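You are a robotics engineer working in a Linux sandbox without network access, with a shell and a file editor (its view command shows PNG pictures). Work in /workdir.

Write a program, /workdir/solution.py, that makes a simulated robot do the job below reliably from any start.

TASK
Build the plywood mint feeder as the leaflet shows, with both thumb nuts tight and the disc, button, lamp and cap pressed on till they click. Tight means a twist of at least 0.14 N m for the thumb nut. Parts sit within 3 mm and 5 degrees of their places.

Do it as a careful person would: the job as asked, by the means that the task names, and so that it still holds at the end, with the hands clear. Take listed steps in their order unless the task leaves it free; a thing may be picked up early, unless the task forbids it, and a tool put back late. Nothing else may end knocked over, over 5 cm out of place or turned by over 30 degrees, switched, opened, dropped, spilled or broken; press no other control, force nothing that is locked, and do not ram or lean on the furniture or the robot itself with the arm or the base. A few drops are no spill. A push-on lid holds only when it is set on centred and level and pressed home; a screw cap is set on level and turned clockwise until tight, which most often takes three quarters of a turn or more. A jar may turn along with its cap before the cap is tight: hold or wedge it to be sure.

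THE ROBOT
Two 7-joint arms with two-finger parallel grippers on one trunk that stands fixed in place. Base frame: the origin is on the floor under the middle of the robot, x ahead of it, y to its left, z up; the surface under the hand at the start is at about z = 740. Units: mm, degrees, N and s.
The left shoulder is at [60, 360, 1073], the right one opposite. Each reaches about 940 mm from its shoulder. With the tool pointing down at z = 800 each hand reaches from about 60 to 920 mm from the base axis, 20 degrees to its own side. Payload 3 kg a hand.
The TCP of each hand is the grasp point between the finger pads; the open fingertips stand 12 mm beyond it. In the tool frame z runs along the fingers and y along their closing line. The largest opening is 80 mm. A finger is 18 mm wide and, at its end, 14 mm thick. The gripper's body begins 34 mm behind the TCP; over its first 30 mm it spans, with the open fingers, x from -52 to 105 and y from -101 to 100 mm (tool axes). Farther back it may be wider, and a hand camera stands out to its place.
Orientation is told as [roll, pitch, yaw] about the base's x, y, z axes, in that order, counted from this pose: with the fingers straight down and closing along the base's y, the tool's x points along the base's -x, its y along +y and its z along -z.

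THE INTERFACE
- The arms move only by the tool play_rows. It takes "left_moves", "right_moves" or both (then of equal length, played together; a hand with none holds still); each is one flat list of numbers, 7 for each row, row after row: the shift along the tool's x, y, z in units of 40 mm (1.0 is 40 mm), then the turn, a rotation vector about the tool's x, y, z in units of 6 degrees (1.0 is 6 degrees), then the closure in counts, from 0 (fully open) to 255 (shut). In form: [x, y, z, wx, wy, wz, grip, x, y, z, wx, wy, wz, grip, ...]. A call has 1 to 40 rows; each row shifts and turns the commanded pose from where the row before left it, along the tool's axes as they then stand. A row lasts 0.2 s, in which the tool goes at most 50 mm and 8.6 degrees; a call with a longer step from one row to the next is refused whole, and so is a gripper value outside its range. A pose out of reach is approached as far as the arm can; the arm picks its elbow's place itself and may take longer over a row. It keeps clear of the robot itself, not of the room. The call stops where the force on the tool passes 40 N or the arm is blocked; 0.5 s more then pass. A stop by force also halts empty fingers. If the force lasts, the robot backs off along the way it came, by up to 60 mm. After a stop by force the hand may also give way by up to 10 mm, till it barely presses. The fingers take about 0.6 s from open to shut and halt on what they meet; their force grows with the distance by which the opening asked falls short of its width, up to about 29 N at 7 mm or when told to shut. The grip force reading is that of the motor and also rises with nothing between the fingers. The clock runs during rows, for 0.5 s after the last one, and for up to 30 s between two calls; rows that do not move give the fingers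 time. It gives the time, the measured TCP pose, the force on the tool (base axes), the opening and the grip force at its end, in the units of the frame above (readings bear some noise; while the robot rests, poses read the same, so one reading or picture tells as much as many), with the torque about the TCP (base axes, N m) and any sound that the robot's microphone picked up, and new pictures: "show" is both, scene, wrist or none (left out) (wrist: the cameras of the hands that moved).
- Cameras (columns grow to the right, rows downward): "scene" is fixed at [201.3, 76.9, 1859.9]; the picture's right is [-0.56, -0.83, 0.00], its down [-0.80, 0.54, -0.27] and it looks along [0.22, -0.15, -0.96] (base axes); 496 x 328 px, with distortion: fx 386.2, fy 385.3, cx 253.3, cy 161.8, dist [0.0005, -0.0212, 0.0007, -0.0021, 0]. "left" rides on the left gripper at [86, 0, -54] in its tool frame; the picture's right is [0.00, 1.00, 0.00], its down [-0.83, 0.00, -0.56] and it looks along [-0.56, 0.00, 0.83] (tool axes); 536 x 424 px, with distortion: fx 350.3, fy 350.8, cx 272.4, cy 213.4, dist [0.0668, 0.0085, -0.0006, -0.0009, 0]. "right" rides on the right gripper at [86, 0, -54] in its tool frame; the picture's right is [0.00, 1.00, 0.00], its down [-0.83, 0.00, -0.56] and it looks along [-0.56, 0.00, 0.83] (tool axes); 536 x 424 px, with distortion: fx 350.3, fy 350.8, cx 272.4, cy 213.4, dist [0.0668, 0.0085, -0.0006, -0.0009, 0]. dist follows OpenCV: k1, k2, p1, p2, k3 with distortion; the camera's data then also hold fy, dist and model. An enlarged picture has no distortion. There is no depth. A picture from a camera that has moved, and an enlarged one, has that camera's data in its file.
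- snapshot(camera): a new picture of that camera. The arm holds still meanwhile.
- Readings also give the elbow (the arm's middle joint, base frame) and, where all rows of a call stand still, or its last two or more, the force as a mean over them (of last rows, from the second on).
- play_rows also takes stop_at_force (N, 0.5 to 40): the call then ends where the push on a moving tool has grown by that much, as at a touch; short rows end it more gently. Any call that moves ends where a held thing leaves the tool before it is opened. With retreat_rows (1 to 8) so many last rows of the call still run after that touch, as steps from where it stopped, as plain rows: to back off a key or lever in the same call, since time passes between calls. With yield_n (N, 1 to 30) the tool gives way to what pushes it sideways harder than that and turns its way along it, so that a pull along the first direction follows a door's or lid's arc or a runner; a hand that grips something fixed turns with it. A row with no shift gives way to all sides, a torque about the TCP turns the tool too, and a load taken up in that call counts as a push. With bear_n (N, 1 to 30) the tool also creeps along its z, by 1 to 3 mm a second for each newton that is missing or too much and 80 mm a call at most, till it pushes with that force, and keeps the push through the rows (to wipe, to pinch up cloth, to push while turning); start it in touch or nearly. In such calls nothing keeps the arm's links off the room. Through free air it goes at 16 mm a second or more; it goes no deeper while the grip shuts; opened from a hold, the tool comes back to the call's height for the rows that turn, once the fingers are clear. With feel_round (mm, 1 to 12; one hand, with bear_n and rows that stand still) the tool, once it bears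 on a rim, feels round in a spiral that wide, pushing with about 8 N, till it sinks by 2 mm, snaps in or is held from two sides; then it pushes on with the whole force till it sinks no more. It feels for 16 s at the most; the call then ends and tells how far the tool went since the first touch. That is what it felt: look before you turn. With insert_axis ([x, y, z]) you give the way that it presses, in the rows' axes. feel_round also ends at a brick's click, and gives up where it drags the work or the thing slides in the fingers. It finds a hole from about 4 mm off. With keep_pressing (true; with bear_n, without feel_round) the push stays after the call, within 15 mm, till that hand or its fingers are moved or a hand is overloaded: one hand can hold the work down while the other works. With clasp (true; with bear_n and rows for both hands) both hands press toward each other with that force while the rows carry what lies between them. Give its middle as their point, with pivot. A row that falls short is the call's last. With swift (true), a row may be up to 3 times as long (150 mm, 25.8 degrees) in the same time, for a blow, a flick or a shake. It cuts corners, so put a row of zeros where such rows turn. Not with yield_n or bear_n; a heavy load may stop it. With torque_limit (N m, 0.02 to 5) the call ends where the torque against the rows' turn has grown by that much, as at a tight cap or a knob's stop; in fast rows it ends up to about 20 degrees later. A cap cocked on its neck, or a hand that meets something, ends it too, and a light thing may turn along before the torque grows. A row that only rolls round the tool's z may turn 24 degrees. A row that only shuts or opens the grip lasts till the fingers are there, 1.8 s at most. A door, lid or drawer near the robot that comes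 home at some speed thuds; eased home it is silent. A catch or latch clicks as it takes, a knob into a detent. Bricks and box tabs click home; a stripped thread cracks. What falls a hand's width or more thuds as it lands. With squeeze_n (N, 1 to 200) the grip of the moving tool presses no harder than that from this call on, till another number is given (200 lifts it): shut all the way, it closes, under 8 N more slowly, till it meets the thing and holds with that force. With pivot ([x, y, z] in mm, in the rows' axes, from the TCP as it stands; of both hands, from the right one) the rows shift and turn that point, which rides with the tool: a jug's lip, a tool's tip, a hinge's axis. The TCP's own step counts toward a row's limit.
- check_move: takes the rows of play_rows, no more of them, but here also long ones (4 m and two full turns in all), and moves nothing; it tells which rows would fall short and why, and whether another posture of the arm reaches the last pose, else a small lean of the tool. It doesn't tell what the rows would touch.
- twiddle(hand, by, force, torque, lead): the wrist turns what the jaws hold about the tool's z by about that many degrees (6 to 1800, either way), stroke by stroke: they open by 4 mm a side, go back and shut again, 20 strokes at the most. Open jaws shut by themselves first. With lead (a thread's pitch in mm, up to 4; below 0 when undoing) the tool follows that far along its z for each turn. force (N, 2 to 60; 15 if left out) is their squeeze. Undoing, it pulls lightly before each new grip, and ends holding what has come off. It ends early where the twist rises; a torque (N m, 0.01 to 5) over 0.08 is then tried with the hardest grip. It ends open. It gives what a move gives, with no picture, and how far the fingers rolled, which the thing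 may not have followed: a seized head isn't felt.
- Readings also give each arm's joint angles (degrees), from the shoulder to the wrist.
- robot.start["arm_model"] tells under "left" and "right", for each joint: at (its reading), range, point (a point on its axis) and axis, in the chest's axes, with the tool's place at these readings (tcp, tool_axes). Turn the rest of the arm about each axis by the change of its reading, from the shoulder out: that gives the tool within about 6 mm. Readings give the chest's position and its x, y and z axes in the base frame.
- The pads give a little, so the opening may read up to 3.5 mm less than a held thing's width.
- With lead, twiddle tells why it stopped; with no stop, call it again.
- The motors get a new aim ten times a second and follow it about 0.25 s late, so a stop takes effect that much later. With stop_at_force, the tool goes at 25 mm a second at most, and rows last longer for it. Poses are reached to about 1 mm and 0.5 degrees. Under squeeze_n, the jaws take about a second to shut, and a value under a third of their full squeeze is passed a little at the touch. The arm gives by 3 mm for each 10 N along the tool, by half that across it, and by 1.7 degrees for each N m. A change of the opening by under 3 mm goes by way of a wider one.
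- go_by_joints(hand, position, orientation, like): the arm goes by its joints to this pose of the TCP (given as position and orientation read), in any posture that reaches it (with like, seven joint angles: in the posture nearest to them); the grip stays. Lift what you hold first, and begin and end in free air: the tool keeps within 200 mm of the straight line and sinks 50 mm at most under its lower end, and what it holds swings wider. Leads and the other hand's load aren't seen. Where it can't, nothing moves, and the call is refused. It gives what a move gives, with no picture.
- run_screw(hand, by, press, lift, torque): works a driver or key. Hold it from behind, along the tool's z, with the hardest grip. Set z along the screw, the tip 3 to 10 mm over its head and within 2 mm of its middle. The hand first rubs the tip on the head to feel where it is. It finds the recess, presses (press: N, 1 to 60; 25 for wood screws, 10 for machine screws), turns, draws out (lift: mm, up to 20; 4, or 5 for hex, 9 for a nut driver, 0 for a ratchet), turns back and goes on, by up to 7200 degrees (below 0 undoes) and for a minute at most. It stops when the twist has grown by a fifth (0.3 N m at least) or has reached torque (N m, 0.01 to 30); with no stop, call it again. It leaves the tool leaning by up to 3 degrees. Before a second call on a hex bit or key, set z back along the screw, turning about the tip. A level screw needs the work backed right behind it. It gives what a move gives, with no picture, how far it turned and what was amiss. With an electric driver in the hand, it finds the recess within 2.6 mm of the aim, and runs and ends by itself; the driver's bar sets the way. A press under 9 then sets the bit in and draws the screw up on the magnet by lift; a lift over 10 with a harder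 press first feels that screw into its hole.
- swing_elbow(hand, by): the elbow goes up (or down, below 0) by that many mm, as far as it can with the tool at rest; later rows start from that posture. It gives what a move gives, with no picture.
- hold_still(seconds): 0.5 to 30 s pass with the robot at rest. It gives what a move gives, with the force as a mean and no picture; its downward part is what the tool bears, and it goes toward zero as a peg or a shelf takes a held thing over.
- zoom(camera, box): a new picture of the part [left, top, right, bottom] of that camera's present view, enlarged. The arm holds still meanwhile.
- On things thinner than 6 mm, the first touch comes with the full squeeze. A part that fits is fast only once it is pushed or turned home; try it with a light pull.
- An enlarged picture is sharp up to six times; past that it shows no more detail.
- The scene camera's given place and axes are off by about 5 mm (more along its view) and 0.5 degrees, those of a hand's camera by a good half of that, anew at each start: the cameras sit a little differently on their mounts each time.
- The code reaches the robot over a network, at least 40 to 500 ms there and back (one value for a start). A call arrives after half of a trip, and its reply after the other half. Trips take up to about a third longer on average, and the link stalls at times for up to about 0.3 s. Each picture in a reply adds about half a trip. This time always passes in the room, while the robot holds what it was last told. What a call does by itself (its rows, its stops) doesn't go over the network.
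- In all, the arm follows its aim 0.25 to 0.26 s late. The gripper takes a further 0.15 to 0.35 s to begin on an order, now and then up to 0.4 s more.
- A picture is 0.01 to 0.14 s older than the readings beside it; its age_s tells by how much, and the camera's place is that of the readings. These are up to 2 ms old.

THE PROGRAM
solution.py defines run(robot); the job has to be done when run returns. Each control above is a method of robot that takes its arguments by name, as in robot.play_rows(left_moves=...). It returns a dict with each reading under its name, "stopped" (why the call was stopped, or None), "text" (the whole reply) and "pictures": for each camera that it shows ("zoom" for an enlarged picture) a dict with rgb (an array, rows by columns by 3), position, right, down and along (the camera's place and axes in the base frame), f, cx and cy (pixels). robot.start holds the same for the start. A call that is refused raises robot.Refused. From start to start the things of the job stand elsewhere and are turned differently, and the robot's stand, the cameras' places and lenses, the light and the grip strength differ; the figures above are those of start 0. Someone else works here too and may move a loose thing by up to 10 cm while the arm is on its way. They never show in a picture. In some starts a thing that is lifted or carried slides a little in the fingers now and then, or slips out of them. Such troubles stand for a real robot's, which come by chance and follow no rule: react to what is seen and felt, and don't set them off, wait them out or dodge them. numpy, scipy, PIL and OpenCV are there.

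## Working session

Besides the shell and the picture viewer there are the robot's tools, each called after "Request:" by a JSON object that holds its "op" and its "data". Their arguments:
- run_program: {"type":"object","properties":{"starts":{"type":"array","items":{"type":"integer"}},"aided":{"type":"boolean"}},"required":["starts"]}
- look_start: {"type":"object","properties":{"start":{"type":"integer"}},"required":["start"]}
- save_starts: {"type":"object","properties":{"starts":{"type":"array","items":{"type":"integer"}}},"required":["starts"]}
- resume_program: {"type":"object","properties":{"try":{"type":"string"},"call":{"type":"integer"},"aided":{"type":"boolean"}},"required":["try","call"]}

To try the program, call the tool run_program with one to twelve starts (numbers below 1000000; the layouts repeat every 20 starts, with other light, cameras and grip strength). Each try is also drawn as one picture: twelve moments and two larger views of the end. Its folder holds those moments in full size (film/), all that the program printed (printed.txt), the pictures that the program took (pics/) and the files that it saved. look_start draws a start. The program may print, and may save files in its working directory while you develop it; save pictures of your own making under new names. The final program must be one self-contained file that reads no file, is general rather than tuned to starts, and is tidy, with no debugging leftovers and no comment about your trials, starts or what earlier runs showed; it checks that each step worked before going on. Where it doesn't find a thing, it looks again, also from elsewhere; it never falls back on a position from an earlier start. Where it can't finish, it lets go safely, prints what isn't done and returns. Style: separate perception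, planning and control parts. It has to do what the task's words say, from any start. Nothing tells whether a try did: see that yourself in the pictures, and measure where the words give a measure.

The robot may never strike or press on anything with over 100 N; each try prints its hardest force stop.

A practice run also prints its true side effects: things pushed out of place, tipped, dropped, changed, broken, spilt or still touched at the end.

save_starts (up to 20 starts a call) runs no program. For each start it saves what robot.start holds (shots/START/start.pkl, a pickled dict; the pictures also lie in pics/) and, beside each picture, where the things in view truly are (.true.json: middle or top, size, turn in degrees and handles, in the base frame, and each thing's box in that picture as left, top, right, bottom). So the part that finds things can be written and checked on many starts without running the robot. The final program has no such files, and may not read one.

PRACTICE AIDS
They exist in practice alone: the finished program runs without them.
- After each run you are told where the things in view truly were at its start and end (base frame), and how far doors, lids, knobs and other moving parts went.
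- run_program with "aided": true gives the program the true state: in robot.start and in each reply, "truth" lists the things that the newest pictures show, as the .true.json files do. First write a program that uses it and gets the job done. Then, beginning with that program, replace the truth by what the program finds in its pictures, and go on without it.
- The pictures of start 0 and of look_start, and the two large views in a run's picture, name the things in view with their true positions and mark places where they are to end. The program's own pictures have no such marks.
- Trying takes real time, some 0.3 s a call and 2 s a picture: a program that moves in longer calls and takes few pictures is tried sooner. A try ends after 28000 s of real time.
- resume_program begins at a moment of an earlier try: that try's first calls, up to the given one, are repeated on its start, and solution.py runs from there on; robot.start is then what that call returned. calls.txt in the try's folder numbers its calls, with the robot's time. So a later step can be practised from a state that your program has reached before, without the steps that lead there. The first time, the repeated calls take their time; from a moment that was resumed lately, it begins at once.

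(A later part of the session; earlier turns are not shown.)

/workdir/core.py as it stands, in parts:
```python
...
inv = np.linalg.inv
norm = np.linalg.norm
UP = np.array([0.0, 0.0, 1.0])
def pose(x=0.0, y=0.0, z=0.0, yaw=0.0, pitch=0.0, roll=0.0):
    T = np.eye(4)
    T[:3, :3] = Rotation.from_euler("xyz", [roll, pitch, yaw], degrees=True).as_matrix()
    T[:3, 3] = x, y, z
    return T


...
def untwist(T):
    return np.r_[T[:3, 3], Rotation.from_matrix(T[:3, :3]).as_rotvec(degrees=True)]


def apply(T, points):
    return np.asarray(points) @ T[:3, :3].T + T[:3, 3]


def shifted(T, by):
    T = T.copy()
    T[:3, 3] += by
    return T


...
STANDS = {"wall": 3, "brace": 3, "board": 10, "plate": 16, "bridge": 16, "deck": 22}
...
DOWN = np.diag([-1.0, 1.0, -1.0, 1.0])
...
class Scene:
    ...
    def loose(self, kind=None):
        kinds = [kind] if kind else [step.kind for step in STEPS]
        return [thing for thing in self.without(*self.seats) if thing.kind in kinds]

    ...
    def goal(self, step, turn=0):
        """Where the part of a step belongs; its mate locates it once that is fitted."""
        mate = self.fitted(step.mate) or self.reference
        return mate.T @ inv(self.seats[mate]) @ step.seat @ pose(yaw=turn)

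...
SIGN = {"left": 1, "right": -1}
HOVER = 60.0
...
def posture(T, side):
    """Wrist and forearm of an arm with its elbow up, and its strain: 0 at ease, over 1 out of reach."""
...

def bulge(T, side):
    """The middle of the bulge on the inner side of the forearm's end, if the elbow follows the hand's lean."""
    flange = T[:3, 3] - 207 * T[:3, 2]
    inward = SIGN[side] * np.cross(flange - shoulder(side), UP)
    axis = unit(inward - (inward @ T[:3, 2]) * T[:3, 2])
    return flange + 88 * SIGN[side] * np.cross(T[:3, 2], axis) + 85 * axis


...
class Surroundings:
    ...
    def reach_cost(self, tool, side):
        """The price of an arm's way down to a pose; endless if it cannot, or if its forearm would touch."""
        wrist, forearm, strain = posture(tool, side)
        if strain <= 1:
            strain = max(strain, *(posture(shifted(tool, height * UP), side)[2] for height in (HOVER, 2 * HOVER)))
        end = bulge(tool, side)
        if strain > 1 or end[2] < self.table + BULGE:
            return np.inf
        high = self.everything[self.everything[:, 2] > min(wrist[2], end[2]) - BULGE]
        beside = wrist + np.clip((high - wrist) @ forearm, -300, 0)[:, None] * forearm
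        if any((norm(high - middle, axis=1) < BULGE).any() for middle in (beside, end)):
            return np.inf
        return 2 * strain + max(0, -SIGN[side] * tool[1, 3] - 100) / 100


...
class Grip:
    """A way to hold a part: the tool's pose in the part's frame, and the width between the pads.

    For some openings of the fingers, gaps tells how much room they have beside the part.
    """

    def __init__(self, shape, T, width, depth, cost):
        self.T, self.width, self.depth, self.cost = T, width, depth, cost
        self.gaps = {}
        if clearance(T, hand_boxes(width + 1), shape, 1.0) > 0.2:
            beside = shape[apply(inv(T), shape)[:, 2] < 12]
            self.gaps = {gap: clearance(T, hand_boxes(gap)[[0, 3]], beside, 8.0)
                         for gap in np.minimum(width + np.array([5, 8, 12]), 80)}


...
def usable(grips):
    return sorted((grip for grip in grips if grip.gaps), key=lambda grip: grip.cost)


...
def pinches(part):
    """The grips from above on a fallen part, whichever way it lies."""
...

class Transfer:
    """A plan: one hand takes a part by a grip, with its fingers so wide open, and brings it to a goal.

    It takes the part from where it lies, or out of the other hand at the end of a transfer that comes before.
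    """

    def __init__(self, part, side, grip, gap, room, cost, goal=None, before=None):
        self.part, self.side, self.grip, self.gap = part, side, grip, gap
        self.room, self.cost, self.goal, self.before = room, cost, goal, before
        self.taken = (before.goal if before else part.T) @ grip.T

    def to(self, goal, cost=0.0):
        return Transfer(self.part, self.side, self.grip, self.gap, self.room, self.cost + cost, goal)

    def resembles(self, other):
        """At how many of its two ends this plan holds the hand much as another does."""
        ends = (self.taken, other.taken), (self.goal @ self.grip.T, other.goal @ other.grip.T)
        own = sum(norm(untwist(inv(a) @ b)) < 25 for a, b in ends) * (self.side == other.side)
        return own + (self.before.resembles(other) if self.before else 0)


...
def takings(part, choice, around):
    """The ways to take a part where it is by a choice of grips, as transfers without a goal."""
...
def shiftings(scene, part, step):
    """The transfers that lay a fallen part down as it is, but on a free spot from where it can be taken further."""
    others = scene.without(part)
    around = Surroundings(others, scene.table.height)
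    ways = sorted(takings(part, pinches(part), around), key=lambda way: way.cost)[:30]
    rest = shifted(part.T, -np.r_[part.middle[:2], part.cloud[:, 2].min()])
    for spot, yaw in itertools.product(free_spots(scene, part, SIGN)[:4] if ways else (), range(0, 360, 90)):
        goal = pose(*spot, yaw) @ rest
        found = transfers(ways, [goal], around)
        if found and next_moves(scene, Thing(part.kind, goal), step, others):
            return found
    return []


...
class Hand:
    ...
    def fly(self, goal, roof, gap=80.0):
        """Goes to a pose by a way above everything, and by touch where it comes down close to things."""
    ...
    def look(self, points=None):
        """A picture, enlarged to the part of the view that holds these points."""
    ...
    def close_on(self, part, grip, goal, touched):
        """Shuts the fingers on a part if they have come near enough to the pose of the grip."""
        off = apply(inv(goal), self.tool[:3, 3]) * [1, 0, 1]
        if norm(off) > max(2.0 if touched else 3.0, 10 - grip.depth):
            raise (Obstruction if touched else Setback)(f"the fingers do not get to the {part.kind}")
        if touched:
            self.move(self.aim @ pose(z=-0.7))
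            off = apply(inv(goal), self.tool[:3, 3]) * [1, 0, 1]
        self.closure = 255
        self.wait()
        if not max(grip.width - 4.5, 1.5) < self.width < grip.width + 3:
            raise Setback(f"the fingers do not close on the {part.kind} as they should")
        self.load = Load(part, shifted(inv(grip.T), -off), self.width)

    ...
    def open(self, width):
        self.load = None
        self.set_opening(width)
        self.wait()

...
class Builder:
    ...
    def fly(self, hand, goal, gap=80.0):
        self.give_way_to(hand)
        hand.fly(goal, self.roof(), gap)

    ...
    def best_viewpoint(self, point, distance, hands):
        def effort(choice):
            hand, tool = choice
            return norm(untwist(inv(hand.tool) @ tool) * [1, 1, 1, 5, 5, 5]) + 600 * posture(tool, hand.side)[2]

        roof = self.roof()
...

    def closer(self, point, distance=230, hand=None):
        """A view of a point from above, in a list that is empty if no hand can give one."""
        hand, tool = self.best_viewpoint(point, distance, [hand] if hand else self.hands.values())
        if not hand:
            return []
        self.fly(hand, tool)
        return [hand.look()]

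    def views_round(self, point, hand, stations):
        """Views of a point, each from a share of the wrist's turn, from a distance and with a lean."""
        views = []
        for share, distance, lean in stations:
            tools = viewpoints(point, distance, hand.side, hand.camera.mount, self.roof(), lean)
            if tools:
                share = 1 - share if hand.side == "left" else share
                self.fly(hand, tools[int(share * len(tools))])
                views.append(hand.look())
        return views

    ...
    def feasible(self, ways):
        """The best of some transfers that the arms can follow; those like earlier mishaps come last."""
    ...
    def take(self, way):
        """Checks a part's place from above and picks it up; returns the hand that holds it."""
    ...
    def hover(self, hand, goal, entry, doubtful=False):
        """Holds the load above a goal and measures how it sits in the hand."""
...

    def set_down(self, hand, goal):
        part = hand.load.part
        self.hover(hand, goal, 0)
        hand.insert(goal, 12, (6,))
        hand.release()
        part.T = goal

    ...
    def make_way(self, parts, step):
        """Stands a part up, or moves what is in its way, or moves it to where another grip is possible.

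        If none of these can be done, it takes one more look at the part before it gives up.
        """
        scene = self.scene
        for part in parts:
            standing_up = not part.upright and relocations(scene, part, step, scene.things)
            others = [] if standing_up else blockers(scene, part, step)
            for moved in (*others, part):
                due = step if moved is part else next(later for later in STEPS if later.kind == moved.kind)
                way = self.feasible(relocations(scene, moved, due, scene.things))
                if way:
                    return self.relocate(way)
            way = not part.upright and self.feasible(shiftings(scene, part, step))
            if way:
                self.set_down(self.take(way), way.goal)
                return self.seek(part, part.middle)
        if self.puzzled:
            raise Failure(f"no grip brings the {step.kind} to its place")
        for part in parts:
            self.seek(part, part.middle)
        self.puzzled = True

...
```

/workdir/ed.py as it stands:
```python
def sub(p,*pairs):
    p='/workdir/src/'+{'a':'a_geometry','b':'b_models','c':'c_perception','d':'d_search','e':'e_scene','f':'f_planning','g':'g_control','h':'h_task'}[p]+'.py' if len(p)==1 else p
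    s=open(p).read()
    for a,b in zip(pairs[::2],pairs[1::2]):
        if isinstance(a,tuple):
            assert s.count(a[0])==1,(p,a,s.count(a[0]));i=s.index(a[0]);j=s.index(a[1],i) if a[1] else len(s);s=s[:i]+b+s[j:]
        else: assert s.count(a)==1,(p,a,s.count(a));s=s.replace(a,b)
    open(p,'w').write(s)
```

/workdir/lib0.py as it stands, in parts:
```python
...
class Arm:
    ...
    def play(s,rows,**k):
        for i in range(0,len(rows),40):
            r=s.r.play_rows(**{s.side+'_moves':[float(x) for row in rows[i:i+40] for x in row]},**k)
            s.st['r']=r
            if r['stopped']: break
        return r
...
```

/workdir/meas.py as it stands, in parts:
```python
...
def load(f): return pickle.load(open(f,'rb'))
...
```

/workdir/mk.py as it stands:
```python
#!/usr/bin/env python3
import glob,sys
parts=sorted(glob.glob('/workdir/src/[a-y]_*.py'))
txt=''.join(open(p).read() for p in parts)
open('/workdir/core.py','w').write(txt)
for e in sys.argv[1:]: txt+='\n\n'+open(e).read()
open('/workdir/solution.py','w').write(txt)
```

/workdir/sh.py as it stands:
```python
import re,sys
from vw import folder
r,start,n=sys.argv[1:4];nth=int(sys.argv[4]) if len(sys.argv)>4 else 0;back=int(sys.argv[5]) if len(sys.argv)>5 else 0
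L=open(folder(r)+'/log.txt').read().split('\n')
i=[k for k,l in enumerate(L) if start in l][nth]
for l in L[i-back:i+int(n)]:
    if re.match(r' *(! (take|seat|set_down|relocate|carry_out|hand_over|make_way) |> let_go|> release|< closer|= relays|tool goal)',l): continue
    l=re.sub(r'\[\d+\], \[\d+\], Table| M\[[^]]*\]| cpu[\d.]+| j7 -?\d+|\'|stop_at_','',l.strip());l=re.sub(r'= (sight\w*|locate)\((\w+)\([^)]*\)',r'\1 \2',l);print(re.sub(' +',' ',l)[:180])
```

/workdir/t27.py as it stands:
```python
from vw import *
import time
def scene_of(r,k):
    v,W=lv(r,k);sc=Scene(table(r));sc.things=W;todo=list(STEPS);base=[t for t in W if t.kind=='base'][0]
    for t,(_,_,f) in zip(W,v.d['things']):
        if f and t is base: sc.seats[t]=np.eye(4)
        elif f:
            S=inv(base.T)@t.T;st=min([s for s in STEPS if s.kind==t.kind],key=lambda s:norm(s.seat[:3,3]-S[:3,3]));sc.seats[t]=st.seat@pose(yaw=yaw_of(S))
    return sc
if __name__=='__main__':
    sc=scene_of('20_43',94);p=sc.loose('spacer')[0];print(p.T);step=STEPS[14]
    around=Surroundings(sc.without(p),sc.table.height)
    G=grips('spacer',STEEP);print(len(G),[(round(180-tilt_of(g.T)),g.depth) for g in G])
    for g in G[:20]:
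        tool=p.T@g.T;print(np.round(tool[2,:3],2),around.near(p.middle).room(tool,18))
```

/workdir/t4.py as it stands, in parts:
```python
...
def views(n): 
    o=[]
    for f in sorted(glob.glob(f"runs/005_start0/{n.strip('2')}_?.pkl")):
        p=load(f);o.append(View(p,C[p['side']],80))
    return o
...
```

```bash
cd /workdir && cat > e11.py <<'EOF'
from ed import sub
sub('f','''    For some openings of the fingers, gaps tells how much room they have beside the part.
    """

    def __init__(self, shape, T, width, depth, cost):
        self.T, self.width, self.depth, self.cost = T, width, depth, cost
''','''    The width may turn out other by the play.  For some openings of the fingers, gaps tells how much room they have
    beside the part.
    """

    def __init__(self, shape, T, width, depth, cost, play=3.0):
        self.T, self.width, self.depth, self.cost, self.play = T, width, depth, cost, play
''',
'''class Transfer:
''','''def clutches(part):
    """Rough grips from above across a part at any heading, in which it may turn as the fingers shut."""
    found, cloud = [], part.cloud
    middle = np.maximum(part.middle, (-np.inf, -np.inf, cloud[:, 2].max() - 14))
    for yaw, lean, depth in itertools.product(range(0, 360, 15), (0, -20, 20, -35, 35), (6, 8.5, 10.2)):
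        tool = pose(*middle, yaw, lean) @ DOWN @ pose(z=-depth)
        x, y, z = apply(inv(tool), cloud).T
        across = y[(abs(x) < 12) & (z < 13)]
        if len(across) and np.ptp(across) < 72:
            T = inv(part.T) @ tool @ pose(y=(across.min() + across.max()) / 2)
            found.append(Grip(part.shape, T, np.ptp(across), depth, 6 + abs(lean) / 10 + depth / 10, np.inf))
    return usable(found)


class Transfer:
''',
'''    """The transfers that lay a fallen part down as it is, but on a free spot from where it can be taken further."""''',
'''    """The transfers that put a part down as it lies, but on a free spot from where it can be taken further."""''',
'''    ways = sorted(takings(part, pinches(part), around), key=lambda way: way.cost)[:30]
    rest =''','''    ways = sorted(takings(part, pinches(part) + clutches(part), around), key=lambda way: way.cost)[:30]
    rest =''')
sub('g','''        if not max(grip.width - 4.5, 1.5) < self.width < grip.width + 3:''','''        if not max(grip.width - 1.5 - grip.play, 1.5) < self.width < grip.width + grip.play:''')
sub('h','''            return norm(untwist(inv(hand.tool) @ tool) * [1, 1, 1, 5, 5, 5]) + 600 * posture(tool, hand.side)[2]
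''','''            strain = posture(tool, hand.side)[2] + crossing(tool, hand.side)
            return norm(untwist(inv(hand.tool) @ tool) * [1, 1, 1, 5, 5, 5]) + 600 * strain
''',
'''    def closer(self, point, distance=230, hand=None):''','''    def look_from(self, hand, tool):
        """A view from a pose, or from as near to it as an empty hand gets."""
        with contextlib.suppress(() if hand.load else Setback):
            self.fly(hand, tool)
        return hand.look()

    def closer(self, point, distance=230, hand=None):''',
'''        if not hand:
            return []
        self.fly(hand, tool)
        return [hand.look()]
''','''        return [self.look_from(hand, tool)] if hand else []
''',
'''                self.fly(hand, tools[int(share * len(tools))])
                views.append(hand.look())
''','''                views.append(self.look_from(hand, tools[int(share * len(tools))]))
''',
'''    def set_down(self, hand, goal):
        part = hand.load.part
        self.hover(hand, goal, 0)
''','''    def set_down(self, hand, goal, by_sight=True):
        part = hand.load.part
        if by_sight:
            self.hover(hand, goal, 0)
        else:
            self.fly(hand, shifted(goal @ inv(hand.load.T), HOVER * UP))
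''',
'''            way = not part.upright and self.feasible(shiftings(scene, part, step))
            if way:
                self.set_down(self.take(way), way.goal)
''','''            way = not (part.upright and part.kind in STANDS) and self.feasible(shiftings(scene, part, step))
            if way:
                self.set_down(self.take(way), way.goal, by_sight=False)
''')
sub('f','''        return 2 * strain + max(0, -SIGN[side] * tool[1, 3] - 100) / 100
''','''        return 2 * strain + crossing(tool, side)
''','''def bulge(T, side):''','''def crossing(T, side):
    """The price of reaching far over to the other arm's side."""
    return max(0, -SIGN[side] * T[1, 3] - 100) / 100


def bulge(T, side):''')
EOF
python3 e11.py && python3 mk.py dev.py && cat > t68.py <<'EOF'
from t27 import *
import core
sc=scene_of('32_139',63);p=sc.loose('servo')[0];step=sc.due;print(step.kind,p.T.round(1))
t=time.time();C=clutches(p);print(len(C),time.time()-t)
t=time.time();W=shiftings(sc,p,step);print(len(W),time.time()-t)
for w in W[:12]: print(w.side,round(w.grip.width),w.gap,w.grip.depth,round(w.room,1),round(w.cost,1),w.taken[:3,2].round(2),w.taken[:3,1].round(2),w.taken[:3,3].round(),w.goal[:3,3].round())
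EOF
python3 t68.py; cat dev.py | head -120
```

```text
servo [[  0.6  -0.    0.8 628.1]
 [ -0.8   0.    0.6 -23.7]
 [ -0.   -1.   -0.  749.8]
 [  0.    0.    0.    1. ]]
360 0.17318487167358398
9 1.9714231491088867
right 61 72.74725127367896 6 5.6 30.7 [-0.  0. -1.] [-0.5  -0.87  0.  ] [645.  -8. 756.] [ 675. -472.  750.]
right 61 72.74725127367896 8.5 5.6 30.9 [-0.  0. -1.] [-0.5  -0.87  0.  ] [645.  -8. 758.] [ 675. -472.  750.]
right 61 72.74725127367896 10.2 5.6 31.1 [-0.  0. -1.] [-0.5  -0.87  0.  ] [645.  -8. 760.] [ 675. -472.  750.]
right 61 72.77006161332498 6 4.4 31.1 [-0.  0. -1.] [-0.26 -0.97  0.  ] [644.  -9. 756.] [ 675. -472.  750.]
right 61 72.77006161332498 8.5 4.4 31.4 [-0.  0. -1.] [-0.26 -0.97  0.  ] [644.  -9. 758.] [ 675. -472.  750.]
right 61 72.77006161332498 10.2 4.4 31.5 [-0.  0. -1.] [-0.26 -0.97  0.  ] [644.  -9. 760.] [ 675. -472.  750.]
right 54 66.43950645502602 6 1.3 34.4 [-0.  0. -1.] [-0. -1.  0.] [643. -12. 756.] [ 675. -472.  750.]
right 54 66.43950642917656 8.5 1.3 34.6 [-0.  0. -1.] [-0. -1.  0.] [643. -12. 758.] [ 675. -472.  750.]
right 54 66.4395064033271 10.2 1.3 34.8 [-0.  0. -1.] [-0. -1.  0.] [643. -12. 760.] [ 675. -472.  750.]
# ---- development wrapper ----
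import sys,os,time,pickle,traceback
np.set_printoptions(precision=2,suppress=True,linewidth=250)
_NAMES={'feeder base':'base','side wall':'wall','cross brace':'brace','servo plate':'plate','controller board':'board','block battery':'battery','catch dish':'dish','hopper bridge':'bridge','feeder deck':'deck','servo':'servo','spacer':'spacer','hopper tube':'tube','start button':'button','pilot lamp':'lamp','thumb nut':'nut','pocket disc':'disc','hopper cap':'cap','leaflet':'leaflet'}
class _D: n=0;depth=0;f=None;B=None;truth=[];t0=time.time();k=0;clock=0;cpu=0
def _log(*a):
    print('  '*_D.depth+' '.join(str(x) for x in a),file=_D.f,flush=True)
def _p(T): return '(%.1f %.1f %.1f y%.1f t%.1f)'%(*T[:3,3],yaw_of(T),tilt_of(T))
def _s(x):
    if isinstance(x,Thing): return x.kind+_p(x.T)
    if isinstance(x,Step): return 'step:'+x.kind
    if isinstance(x,Transfer): return 'way[%s %s w%.0f gap%.0f room%.1f c%.1f lean%.0f %s]'%(x.part.kind,x.side,x.grip.width,x.gap,x.room,x.cost,180-tilt_of(x.taken),_p(x.goal) if x.goal is not None else '')
    if isinstance(x,Hand): return x.side
    if isinstance(x,View): return 'view%d'%getattr(x,'k',-1)
    if isinstance(x,np.ndarray): return _p(x) if x.shape==(4,4) else str(x) if x.size<7 else 'arr'
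    if isinstance(x,(list,tuple)): return '[%d]'%len(x) if len(x)>2 or (x and not isinstance(x[0],(Transfer,View))) else '['+','.join(map(_s,x))+']'
    if isinstance(x,(float,np.floating)): return '%.2f'%x
    if isinstance(x,(int,str,bool,np.bool_)) or x is None: return str(x)
    return type(x).__name__
def _true(t):
    c=[(norm(np.array(o['centre'])-t.middle),o) for o in _D.truth if _NAMES.get(o['name'])==t.kind and 'centre' in o]
    if not c: return ''
    d,o=min(c,key=lambda a:a[0]);return 'belief-truth %s yaw %.1f'%(t.middle-o['centre'],wrap(yaw_of(t.T)-o.get('yaw',0),180))
class _Spy:
    def __init__(s,r): s.r=r;s.start=r.start;s.Refused=r.Refused
    def __getattr__(s,k):
        f=getattr(s.r,k)
        def g(**a):
            _D.n+=1;r=f(**a)
            if r.get('truth'): _D.truth=r['truth']
            _D.clock=r.get('clock',_D.clock)
            x=[l for l in r.get('text','').split('\n') if l and not l.startswith(('clock','left_','right_','chest','stops so far','left joints','right joints','stopped in row'))]
            if k in('zoom','snapshot') or 'every row is in reach' in r.get('text',''): return r
            o={q:v for q,v in a.items() if not q.endswith('_moves')};t=''
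            for side in SIGN:
                if side+'_position' in r and (side+'_moves' in a or a.get('hand')==side):
                    t+=' %s%d %s F%s M%s w%.1f j7 %.0f'%(side[0].upper(),len(a.get(side+'_moves',[]))//7,np.array(r[side+'_position']),np.array(r[side+'_contact_force']),np.array(r[side+'_moment']),r[side+'_width'],r[side+'_joint angles'][6])
            st=r.get('stopped') or ''
            _log('#%d %.0fs %s'%(_D.n,_D.clock,k.replace('play_rows','')),t,o or '','TOUCH' if 'asked' in st else ('STOP '+st[:160]) if st else '',r.get('heard',''),' | '.join(l for l in x if 'truth' not in l and not l.startswith('stopped'))[:260])
            return r
        return g
def _trace(c,name,after=None):
    f=getattr(c,name) if c else globals()[name]
    def g(*a,**k):
        t=time.process_time();n=_D.n
        head='%s(%s)'%(name,', '.join([_s(x) for x in a[1 if c else 0:]]+[_s(x) for x in k.values()]))
        if after is None: _log('>',head)
        _D.depth+=1
        try: r=f(*a,**k)
        except Exception as e: _D.depth-=1;_log('!',name,type(e).__name__,e);raise
        _D.depth-=1
        if after: _log('=',head,'->',_s(r),after(a,r),'cpu%.1f'%(time.process_time()-t))
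        elif r is not None and not isinstance(r,Hand): _log('<',name,_s(r))
        return r
    setattr(c,name,g) if c else globals().__setitem__(name,g)
for _n in 'get_bearings survey find_feeder seek look_round hand_over take set_down relocate seat let_go make_way attempt withdraw check_walls confirm closer'.split(): _trace(Builder,_n)
for _n in 'grasp insert screw release take_over'.split(): _trace(Hand,_n)
for _n in 'sight sight_held sight_fitted locate'.split(): _trace(Scene,_n,lambda a,r:_p(a[1].T)+' '+_true(a[1]))
for _n in 'glimpse oddities mark_bumps'.split(): _trace(Scene,_n,lambda a,r:str(np.round(r)) if r else '')
for _n in 'sight_feeder seek_feeder'.split(): _trace(Scene,_n,lambda a,r:_s(a[0].reference)+' '+_true(a[0].reference))
for _n in 'take_stock sketch'.split(): _trace(Scene,_n,lambda a,r:''.join('\n      %s %s'%(_s(t),_true(t)) for t in a[0].things)+'\n missing %s'%a[0].missing())
_trace(None,'find',lambda a,r:'%s match %.2f'%(_s(r.thing),r.match))
_trace(None,'calibrate',lambda a,r:str([h.camera.error for h in _D.B.hands.values()]))
_trace(None,'find_fallen',lambda a,r:'%s match %.2f edges %.2f'%(_s(r.thing),r.match,r.edges))
for _n in 'relocations blockers shiftings'.split(): _trace(None,_n,lambda a,r:'')
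_follow=Hand.follow
def _f(h,rows,stopped):
    A=h.aim
    for r in rows: A=A@twist(r[:6]*ROW)
    _D.inn.append((h.side,len(rows),bool(stopped),A,h.tool,h.doubt));_D.post.append((_D.n,h.side,h.tool,h.reading('joint angles'),h.reading('elbow')));_follow(h,rows,stopped)
_D.inn=[];_D.post=[];Hand.follow=_f
_ins=Hand.insert
def _in(h,seat,*a):
    _log('tool goal',(seat@inv(h.load.T))[:3,3]-h.bias);return _ins(h,seat,*a)
Hand.insert=_in
_view=Hand.view
def _v(h,picture):
    v=_view(h,picture);_D.k+=1;v.k=_D.k;sc=_D.B.scene
    pic=dict(picture);pic['rgb']=cv2.imencode('.png',np.asarray(picture['rgb']))[1]
    pickle.dump(dict(pic=pic,side=h.side,width=h.width,cam={s:dict(vars(o.camera),lens=None) for s,o in _D.B.hands.items()},things=[(t.kind,t.T,t in sc.seats) for t in sc.things] if sc else [],table=_D.B.table,truth=_D.truth,call=_D.n),open('v%03d.pkl'%_D.k,'wb'))
    return v
Hand.view=_v
_init=Builder.__init__
def _i(b,r): _init(b,r);_D.B=b
Builder.__init__=_i
_run=run
def run(robot):
    _D.f=open('log.txt','w');cv2.setNumThreads(1)
    try: _run(_Spy(robot))
    except Exception: traceback.print_exc(file=_D.f);_D.f.flush();print(traceback.format_exc()[-700:])
    pickle.dump(_D.inn,open('inn.pkl','wb'));pickle.dump((robot.start['arm_model'],_D.post),open('post.pkl','wb'))
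    print('calls',_D.n,'clock %.0f real %.0f cpu %.0f'%(_D.clock,time.time()-_D.t0,time.process_time()))
```

```bash
cd /workdir; sed -n 1,150p src/b_models.py | grep -n -i -A12 'holder\|"lamp"\|"spacer"' | head -90; cat runs/032_start138/printed.txt; ls runs/032_start138 | head -30 | tr '\n' ' '
```

```text
123:    "lamp": knob_solids("green"),
124-    "dish": [ring(51.8, 0, 0, 3.2, "white"), ring(51.8, 45.9, 3.2, 20.1, "white")],
125-    "battery": battery_solids(),
126-    "servo": [block(39.2, 19.6, 0, 37.3, "blue"), block(52.9, 18.8, 26.6, 29.2, "blue"),
127-              ring(12.2, 0, 37.3, 41.8, "blue", -10), ring(5.7, 0, 41.8, 52, "brass", -10)],
128-    "disc": [plywood(circle(103.9), 0, 5, [circle(23.7, 36)]), ring(21.9, 0, 5, 16.9, "white")],
129:    "spacer": [ring(12.9, 5.8, 0, 25, "black")],
130-    "bridge": [plywood(box(40, 138, corner=3), 0, 6, [circle(28.7)] + [circle(5.7, 0, y) for _, y in STUDS])],
131-    "nut": [ring(12, 5.7, 0, 4, "brass", exact=False), ring(19.6, 5.7, 4, 14, "brass")],
132-    "tube": [ring(27.9, 25, 0, 85, "clear"), ring(34.9, 27.9, 24.4, 29.2, "white")],
133-    "cap": [ring(33.9, 28.5, 0, 8, "orange"), ring(33.9, 0, 8, 11.9, "orange")],
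134-    "leaflet": [Solid(box(3, 420, 1.5), 0, 300, "paper", at=pose(z=1, pitch=LEAN)), block(190, 420, 0, 2, "paper", 95)],
135-    "wall rack": [Solid(box(84, 119, corner=3), 0, 12, "rack")],
136-    "brace rack": [Solid(box(145, 74, corner=4), 0, 12, "rack")],
137-    "board riser": riser_solids(36, 34, 10),
138-    "plate riser": riser_solids(70, 34, 16),
139-    "deck riser": riser_solids(70, 100, 22),
140-    "bump": [block(18, 14, 0, 1, "hand", exact=False)],
141:    "holder": [Solid(box(74, 124, corner=3), 0, 30, "grey",
142-                     holes=[box(21.5, 41.5, 0, 25), circle(17, -22, -35), circle(17, 22, -35)]),
143-               block(70, 120, 0, 3.4, "shade", exact=False), block(74, 90, 0, 5, "grey", 0, -107),
144-               *[ring(5, 0, 5, 13, "grey", 22 * x, -110 + 21 * y, False) for x, y in SLOTS]],
145-}
146-
147:FURNITURE = ("leaflet", "holder", "base", "board riser")
148:ROUND = ("dish", "button", "lamp", "spacer", "nut", "tube", "cap")
149-FLAT_SIDED = ("battery", "board", "plate", "bridge")
150-TWO_FOLD = ("wall", "brace", "plate", "bridge", "board riser")
Taking up the dish again: the dish has left the left hand.
Taking up the board again: the board has left the left hand.
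Taking up the wall again: the wall does not go home.
Stopped: no grip brings the lamp to its place.  Not done: lamp, disc, spacer, spacer, bridge, nut, nut, tube, cap.
calls 336 clock 782 real 1164 cpu 94
calls.txt film film.png inn.pkl log.txt pics post.pkl printed.txt solution.py v001.pkl v002.pkl v003.pkl v004.pkl v005.pkl v006.pkl v007.pkl v008.pkl v009.pkl v010.pkl v011.pkl v012.pkl v013.pkl v014.pkl v015.pkl v016.pkl v017.pkl v018.pkl v019.pkl v020.pkl v021.pkl 
```

Request:
{"op": "look_start", "data": {"start": 18}}

```text
clock: 0.0
left_position: [499.5, 153.4, 1087.3]
left_orientation: [0.0, 0.0, 0.0]
left_contact_force: [-0.2, -0.2, 0.2]
left_moment: [-0.01, 0.01, 0.0]
left_width: 80.0
left_gripper_force: 0.0
left_joint angles: [17.6, -11.3, 7.2, 128.8, 1.6, 62.4, 23.9]
left_elbow: [71.6, 342.0, 1398.7]
right_position: [584.8, -278.1, 984.3]
right_orientation: [0.0, 0.0, 0.0]
right_contact_force: [0.1, 0.2, -0.3]
right_moment: [0.02, 0.03, 0.01]
right_width: 80.0
right_gripper_force: 0.0
right_joint angles: [5.4, 3.3, 3.5, 128.1, -0.3, 48.6, 9.0]
right_elbow: [159.1, -345.9, 1383.7]
chest position: [-0.1, 0.0, 1072.9]
chest axes: [[1.0, 0.0, 0.0], [0.0, 1.0, 0.0], [0.0, 0.0, 1.0]]
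pictures: runs/033_start18/pics/000_scene.png, runs/033_start18/pics/000_right.png, runs/033_start18/pics/000_left.png
```

View /workdir/runs/033_start18/pics/000_right.png

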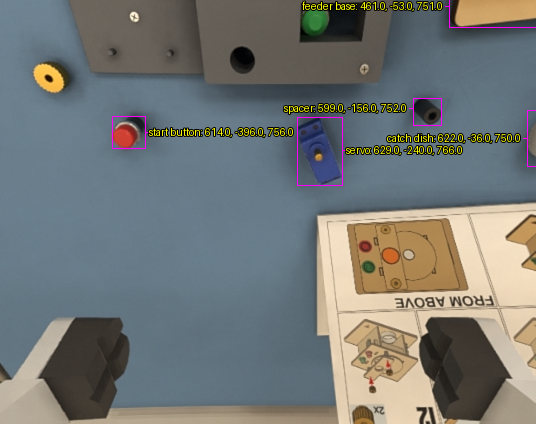

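```bash
cd /workdir && python3 sh.py 32_138 'take_stock' 32 0 0 | cut -c1-150; grep -n 'lamp' runs/032_start138/log.txt | tail -30 | cut -c1-200; python3 - <<'EOF'
import json,glob
for f in glob.glob('/workdir/shots/18/pics/*scene*.true.json'):
    for o in json.load(open(f)) if isinstance(json.load(open(f)),list) else json.load(open(f)).get('things',[]): print({k:v for k,v in o.items() if k not in('box',)})
EOF
```

```text
= take_stock([14], method) -> None
leaflet(691.9 -25.7 740.4 y4.1 t0.0)
base(460.6 -53.5 740.0 y-86.6 t0.0)
deck(385.4 -290.4 762.0 y-89.9 t0.0)
deck riser(385.4 -290.4 740.0 y-89.9 t0.0)
holder(535.9 -265.8 740.0 y-0.0 t0.0)
wall(370.3 124.4 743.0 y-90.0 t0.0)
wall(370.5 174.4 743.0 y90.0 t0.0)
wall rack(370.4 148.9 740.0 y89.9 t0.0)
disc(600.2 154.9 740.0 y-84.0 t0.0)
bridge(332.4 -40.3 756.0 y0.0 t0.0)
plate riser(332.4 -40.3 740.0 y90.0 t0.0)
plate(460.4 304.2 756.0 y90.0 t0.0)
plate riser(460.4 304.2 740.0 y90.0 t0.0)
brace(381.7 305.7 743.0 y90.2 t0.0)
brace(338.5 304.3 743.0 y90.2 t0.0)
brace rack(360.5 304.2 740.0 y90.0 t0.0)
board(558.9 313.5 740.0 y133.4 t0.0)
board riser(490.3 149.4 740.0 y-90.0 t0.0)
dish(622.3 -35.8 740.0 y-83.1 t0.0)
cap(317.7 -148.4 740.0 y-58.8 t0.0)
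servo(628.9 -240.8 740.0 y24.7 t0.0)
tube(496.6 102.8 740.0 y52.7 t0.0)
battery(474.5 212.5 740.0 y-81.8 t0.0)
nut(575.8 -445.8 740.0 y104.0 t0.0)
nut(417.0 -487.2 740.0 y-79.5 t0.0)
button(614.6 -396.5 740.0 y-105.6 t0.0)
lamp(533.6 -250.9 740.0 y149.0 t0.0)
spacer(599.0 -156.6 740.0 y-63.4 t0.0)
missing [spacer]
#31 115s R22 [ 338.7 -639.9 1051.2] F[-0.3 -0.6 0.4] w80.1
#32 121s L23 [635.2 89. 972.2] F[-0.1 -0.3 -0.7] w80.2 R23 [ 636.6 -470. 972.1] F[-0.2 0.3 0.1] w80.1 {show: wrist}
16: missing ['holder', 'wall', 'disc', 'bridge', 'plate', 'brace', 'board', 'dish', 'cap', 'servo', 'tube', 'battery', 'nut', 'button', 'lamp', 'spacer'] cpu6.3
48:    = find(lamp, [14], [26], Table) -> Finding lamp(534.4 -251.6 740.0 y-78.4 t0.0) match 0.42 cpu1.4
52:    = find(lamp, [15], [26], Table) -> Finding lamp(533.6 -250.9 740.0 y149.0 t0.0) match 0.39 cpu1.4
90:      lamp(533.6 -250.9 740.0 y149.0 t0.0) 
106:    = find(lamp, [36], [27], Table) -> Finding lamp(577.2 -262.3 748.2 y-89.4 t85.0) match 0.00 cpu1.5
141: missing ['lamp', 'spacer'] cpu13.5
543:> attempt(step:lamp)
544:  > survey(lamp)
558:      = find(lamp, [12], [27], Table) -> Finding lamp(534.0 -251.8 740.0 y-78.1 t0.0) match 0.57 cpu0.6
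593:      lamp(534.0 -251.8 740.0 y-78.1 t0.0) 
595:  > make_way([1], step:lamp)
596:    = blockers(Scene, lamp(534.0 -251.8 740.0 y-78.1 t0.0), step:lamp) -> []  cpu0.0
597:    = relocations(Scene, lamp(534.0 -251.8 740.0 y-78.1 t0.0), step:lamp, [28]) -> []  cpu0.4
598:    > seek(lamp(534.0 -251.8 740.0 y-78.1 t0.0), [ 534.   -251.75  756.  ])
603:        = find(lamp, [1], [27], Table, [ 534.   -251.75  756.  ], 300) -> Finding lamp(533.4 -251.6 744.0 y38.6 t0.0) match 0.39 cpu0.2
604:      = glimpse(lamp(534.0 -251.8 740.0 y-78.1 t0.0), [view123], [ 534.   -251.75  756.  ]) -> [1] [[ 533. -252.  760.]] cpu0.4
605:      > look_round(lamp(534.0 -251.8 740.0 y-78.1 t0.0), [ 533.44 -251.56  760.  ])
610:            = find(lamp, [3], [27], Table, [ 533.44 -251.56  760.  ], 60) -> Finding lamp(534.2 -251.0 740.0 y89.3 t0.0) match 0.35 cpu0.4
611:          = find_fallen(lamp, [3], [27], Table, [ 533.44 -251.56  760.  ], 60, []) -> Finding lamp(530.0 -251.4 741.3 y94.7 t9.9) match 0.42 edges 0.76 cpu1.7
612:        = locate(lamp(534.0 -251.8 740.0 y-78.1 t0.0), [3], [ 533.44 -251.56  760.  ], 0.00) -> True (530.0 -251.4 741.3 y94.7 t9.9)  cpu2.1
614:> attempt(step:lamp)
615:  > make_way([1], step:lamp)
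616:    = blockers(Scene, lamp(530.0 -251.4 741.3 y94.7 t9.9), step:lamp) -> []  cpu0.0
617:    = relocations(Scene, lamp(530.0 -251.4 741.3 y94.7 t9.9), step:lamp, [28]) -> []  cpu0.1
618:  ! make_way Failure no grip brings the lamp to its place
619:! attempt Failure no grip brings the lamp to its place
{'name': 'feeder base', 'centre': [461.0, -53.0, 751.0], 'size': [210.0, 150.0, 22.0], 'yaw': -87.0, 'tilt': 0, 'foot_top_z': [740.0, 762.0]}
{'name': 'side wall', 'centre': [370.0, 175.0, 790.0], 'size': [6.0, 134.0, 94.0], 'yaw': -90.0, 'tilt': 0, 'foot_top_z': [743.0, 837.0]}
{'name': 'cross brace', 'centre': [338.0, 305.0, 758.0], 'size': [130.0, 6.0, 30.0], 'yaw': -90.0, 'tilt': 0, 'foot_top_z': [743.0, 773.0]}
{'name': 'side wall', 'centre': [370.0, 125.0, 790.0], 'size': [6.0, 134.0, 94.0], 'yaw': -90.0, 'tilt': 0, 'foot_top_z': [743.0, 837.0]}
{'name': 'cross brace', 'centre': [382.0, 305.0, 758.0], 'size': [130.0, 6.0, 30.0], 'yaw': -90.0, 'tilt': 0, 'foot_top_z': [743.0, 773.0]}
{'name': 'servo plate', 'centre': [460.0, 305.0, 759.0], 'size': [124.0, 42.0, 6.0], 'yaw': -90.0, 'tilt': 0, 'foot_top_z': [756.0, 762.0]}
{'name': 'controller board', 'centre': [559.0, 314.0, 746.0], 'size': [70.0, 46.0, 12.0], 'yaw': 133.0, 'tilt': 0, 'foot_top_z': [740.0, 752.0]}
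{'name': 'block battery', 'centre': [474.0, 213.0, 749.0], 'size': [26.0, 48.0, 18.0], 'yaw': -82.0, 'tilt': 0, 'foot_top_z': [740.0, 757.0]}
{'name': 'catch dish', 'centre': [622.0, -36.0, 750.0], 'size': [52.0, 52.0, 20.0], 'yaw': -107.0, 'tilt': 0, 'foot_top_z': [740.0, 760.0]}
{'name': 'hopper bridge', 'centre': [332.0, -40.0, 759.0], 'size': [40.0, 138.0, 6.0], 'yaw': 0.0, 'tilt': 0, 'foot_top_z': [756.0, 762.0]}
{'name': 'feeder deck', 'centre': [385.0, -290.0, 785.0], 'size': [180.0, 144.0, 46.0], 'yaw': -90.0, 'tilt': 0, 'foot_top_z': [762.0, 808.0]}
{'name': 'servo', 'centre': [629.0, -240.0, 766.0], 'size': [54.0, 20.0, 53.0], 'yaw': 25.0, 'tilt': 0, 'foot_top_z': [740.0, 793.0]}
{'name': 'spacer', 'centre': [599.0, -156.0, 752.0], 'size': [13.0, 13.0, 25.0], 'yaw': -2.0, 'tilt': 0, 'foot_top_z': [740.0, 765.0]}
{'name': 'spacer', 'centre': [513.0, -301.0, 752.0], 'size': [13.0, 13.0, 25.0], 'yaw': 136.0, 'tilt': 0, 'foot_top_z': [740.0, 765.0]}
{'name': 'hopper tube', 'centre': [497.0, 103.0, 782.0], 'size': [35.0, 35.0, 85.0], 'yaw': -91.0, 'tilt': 0, 'foot_top_z': [740.0, 825.0]}
{'name': 'start button', 'centre': [614.0, -396.0, 756.0], 'size': [20.0, 20.0, 32.0], 'yaw': 111.0, 'tilt': 0, 'foot_top_z': [740.0, 772.0]}
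```

```bash
cd /workdir && python3 mk.py dev.py && cp -r src bak/src_034 && python3 -c "import solution"
```

```text
(no output)
```

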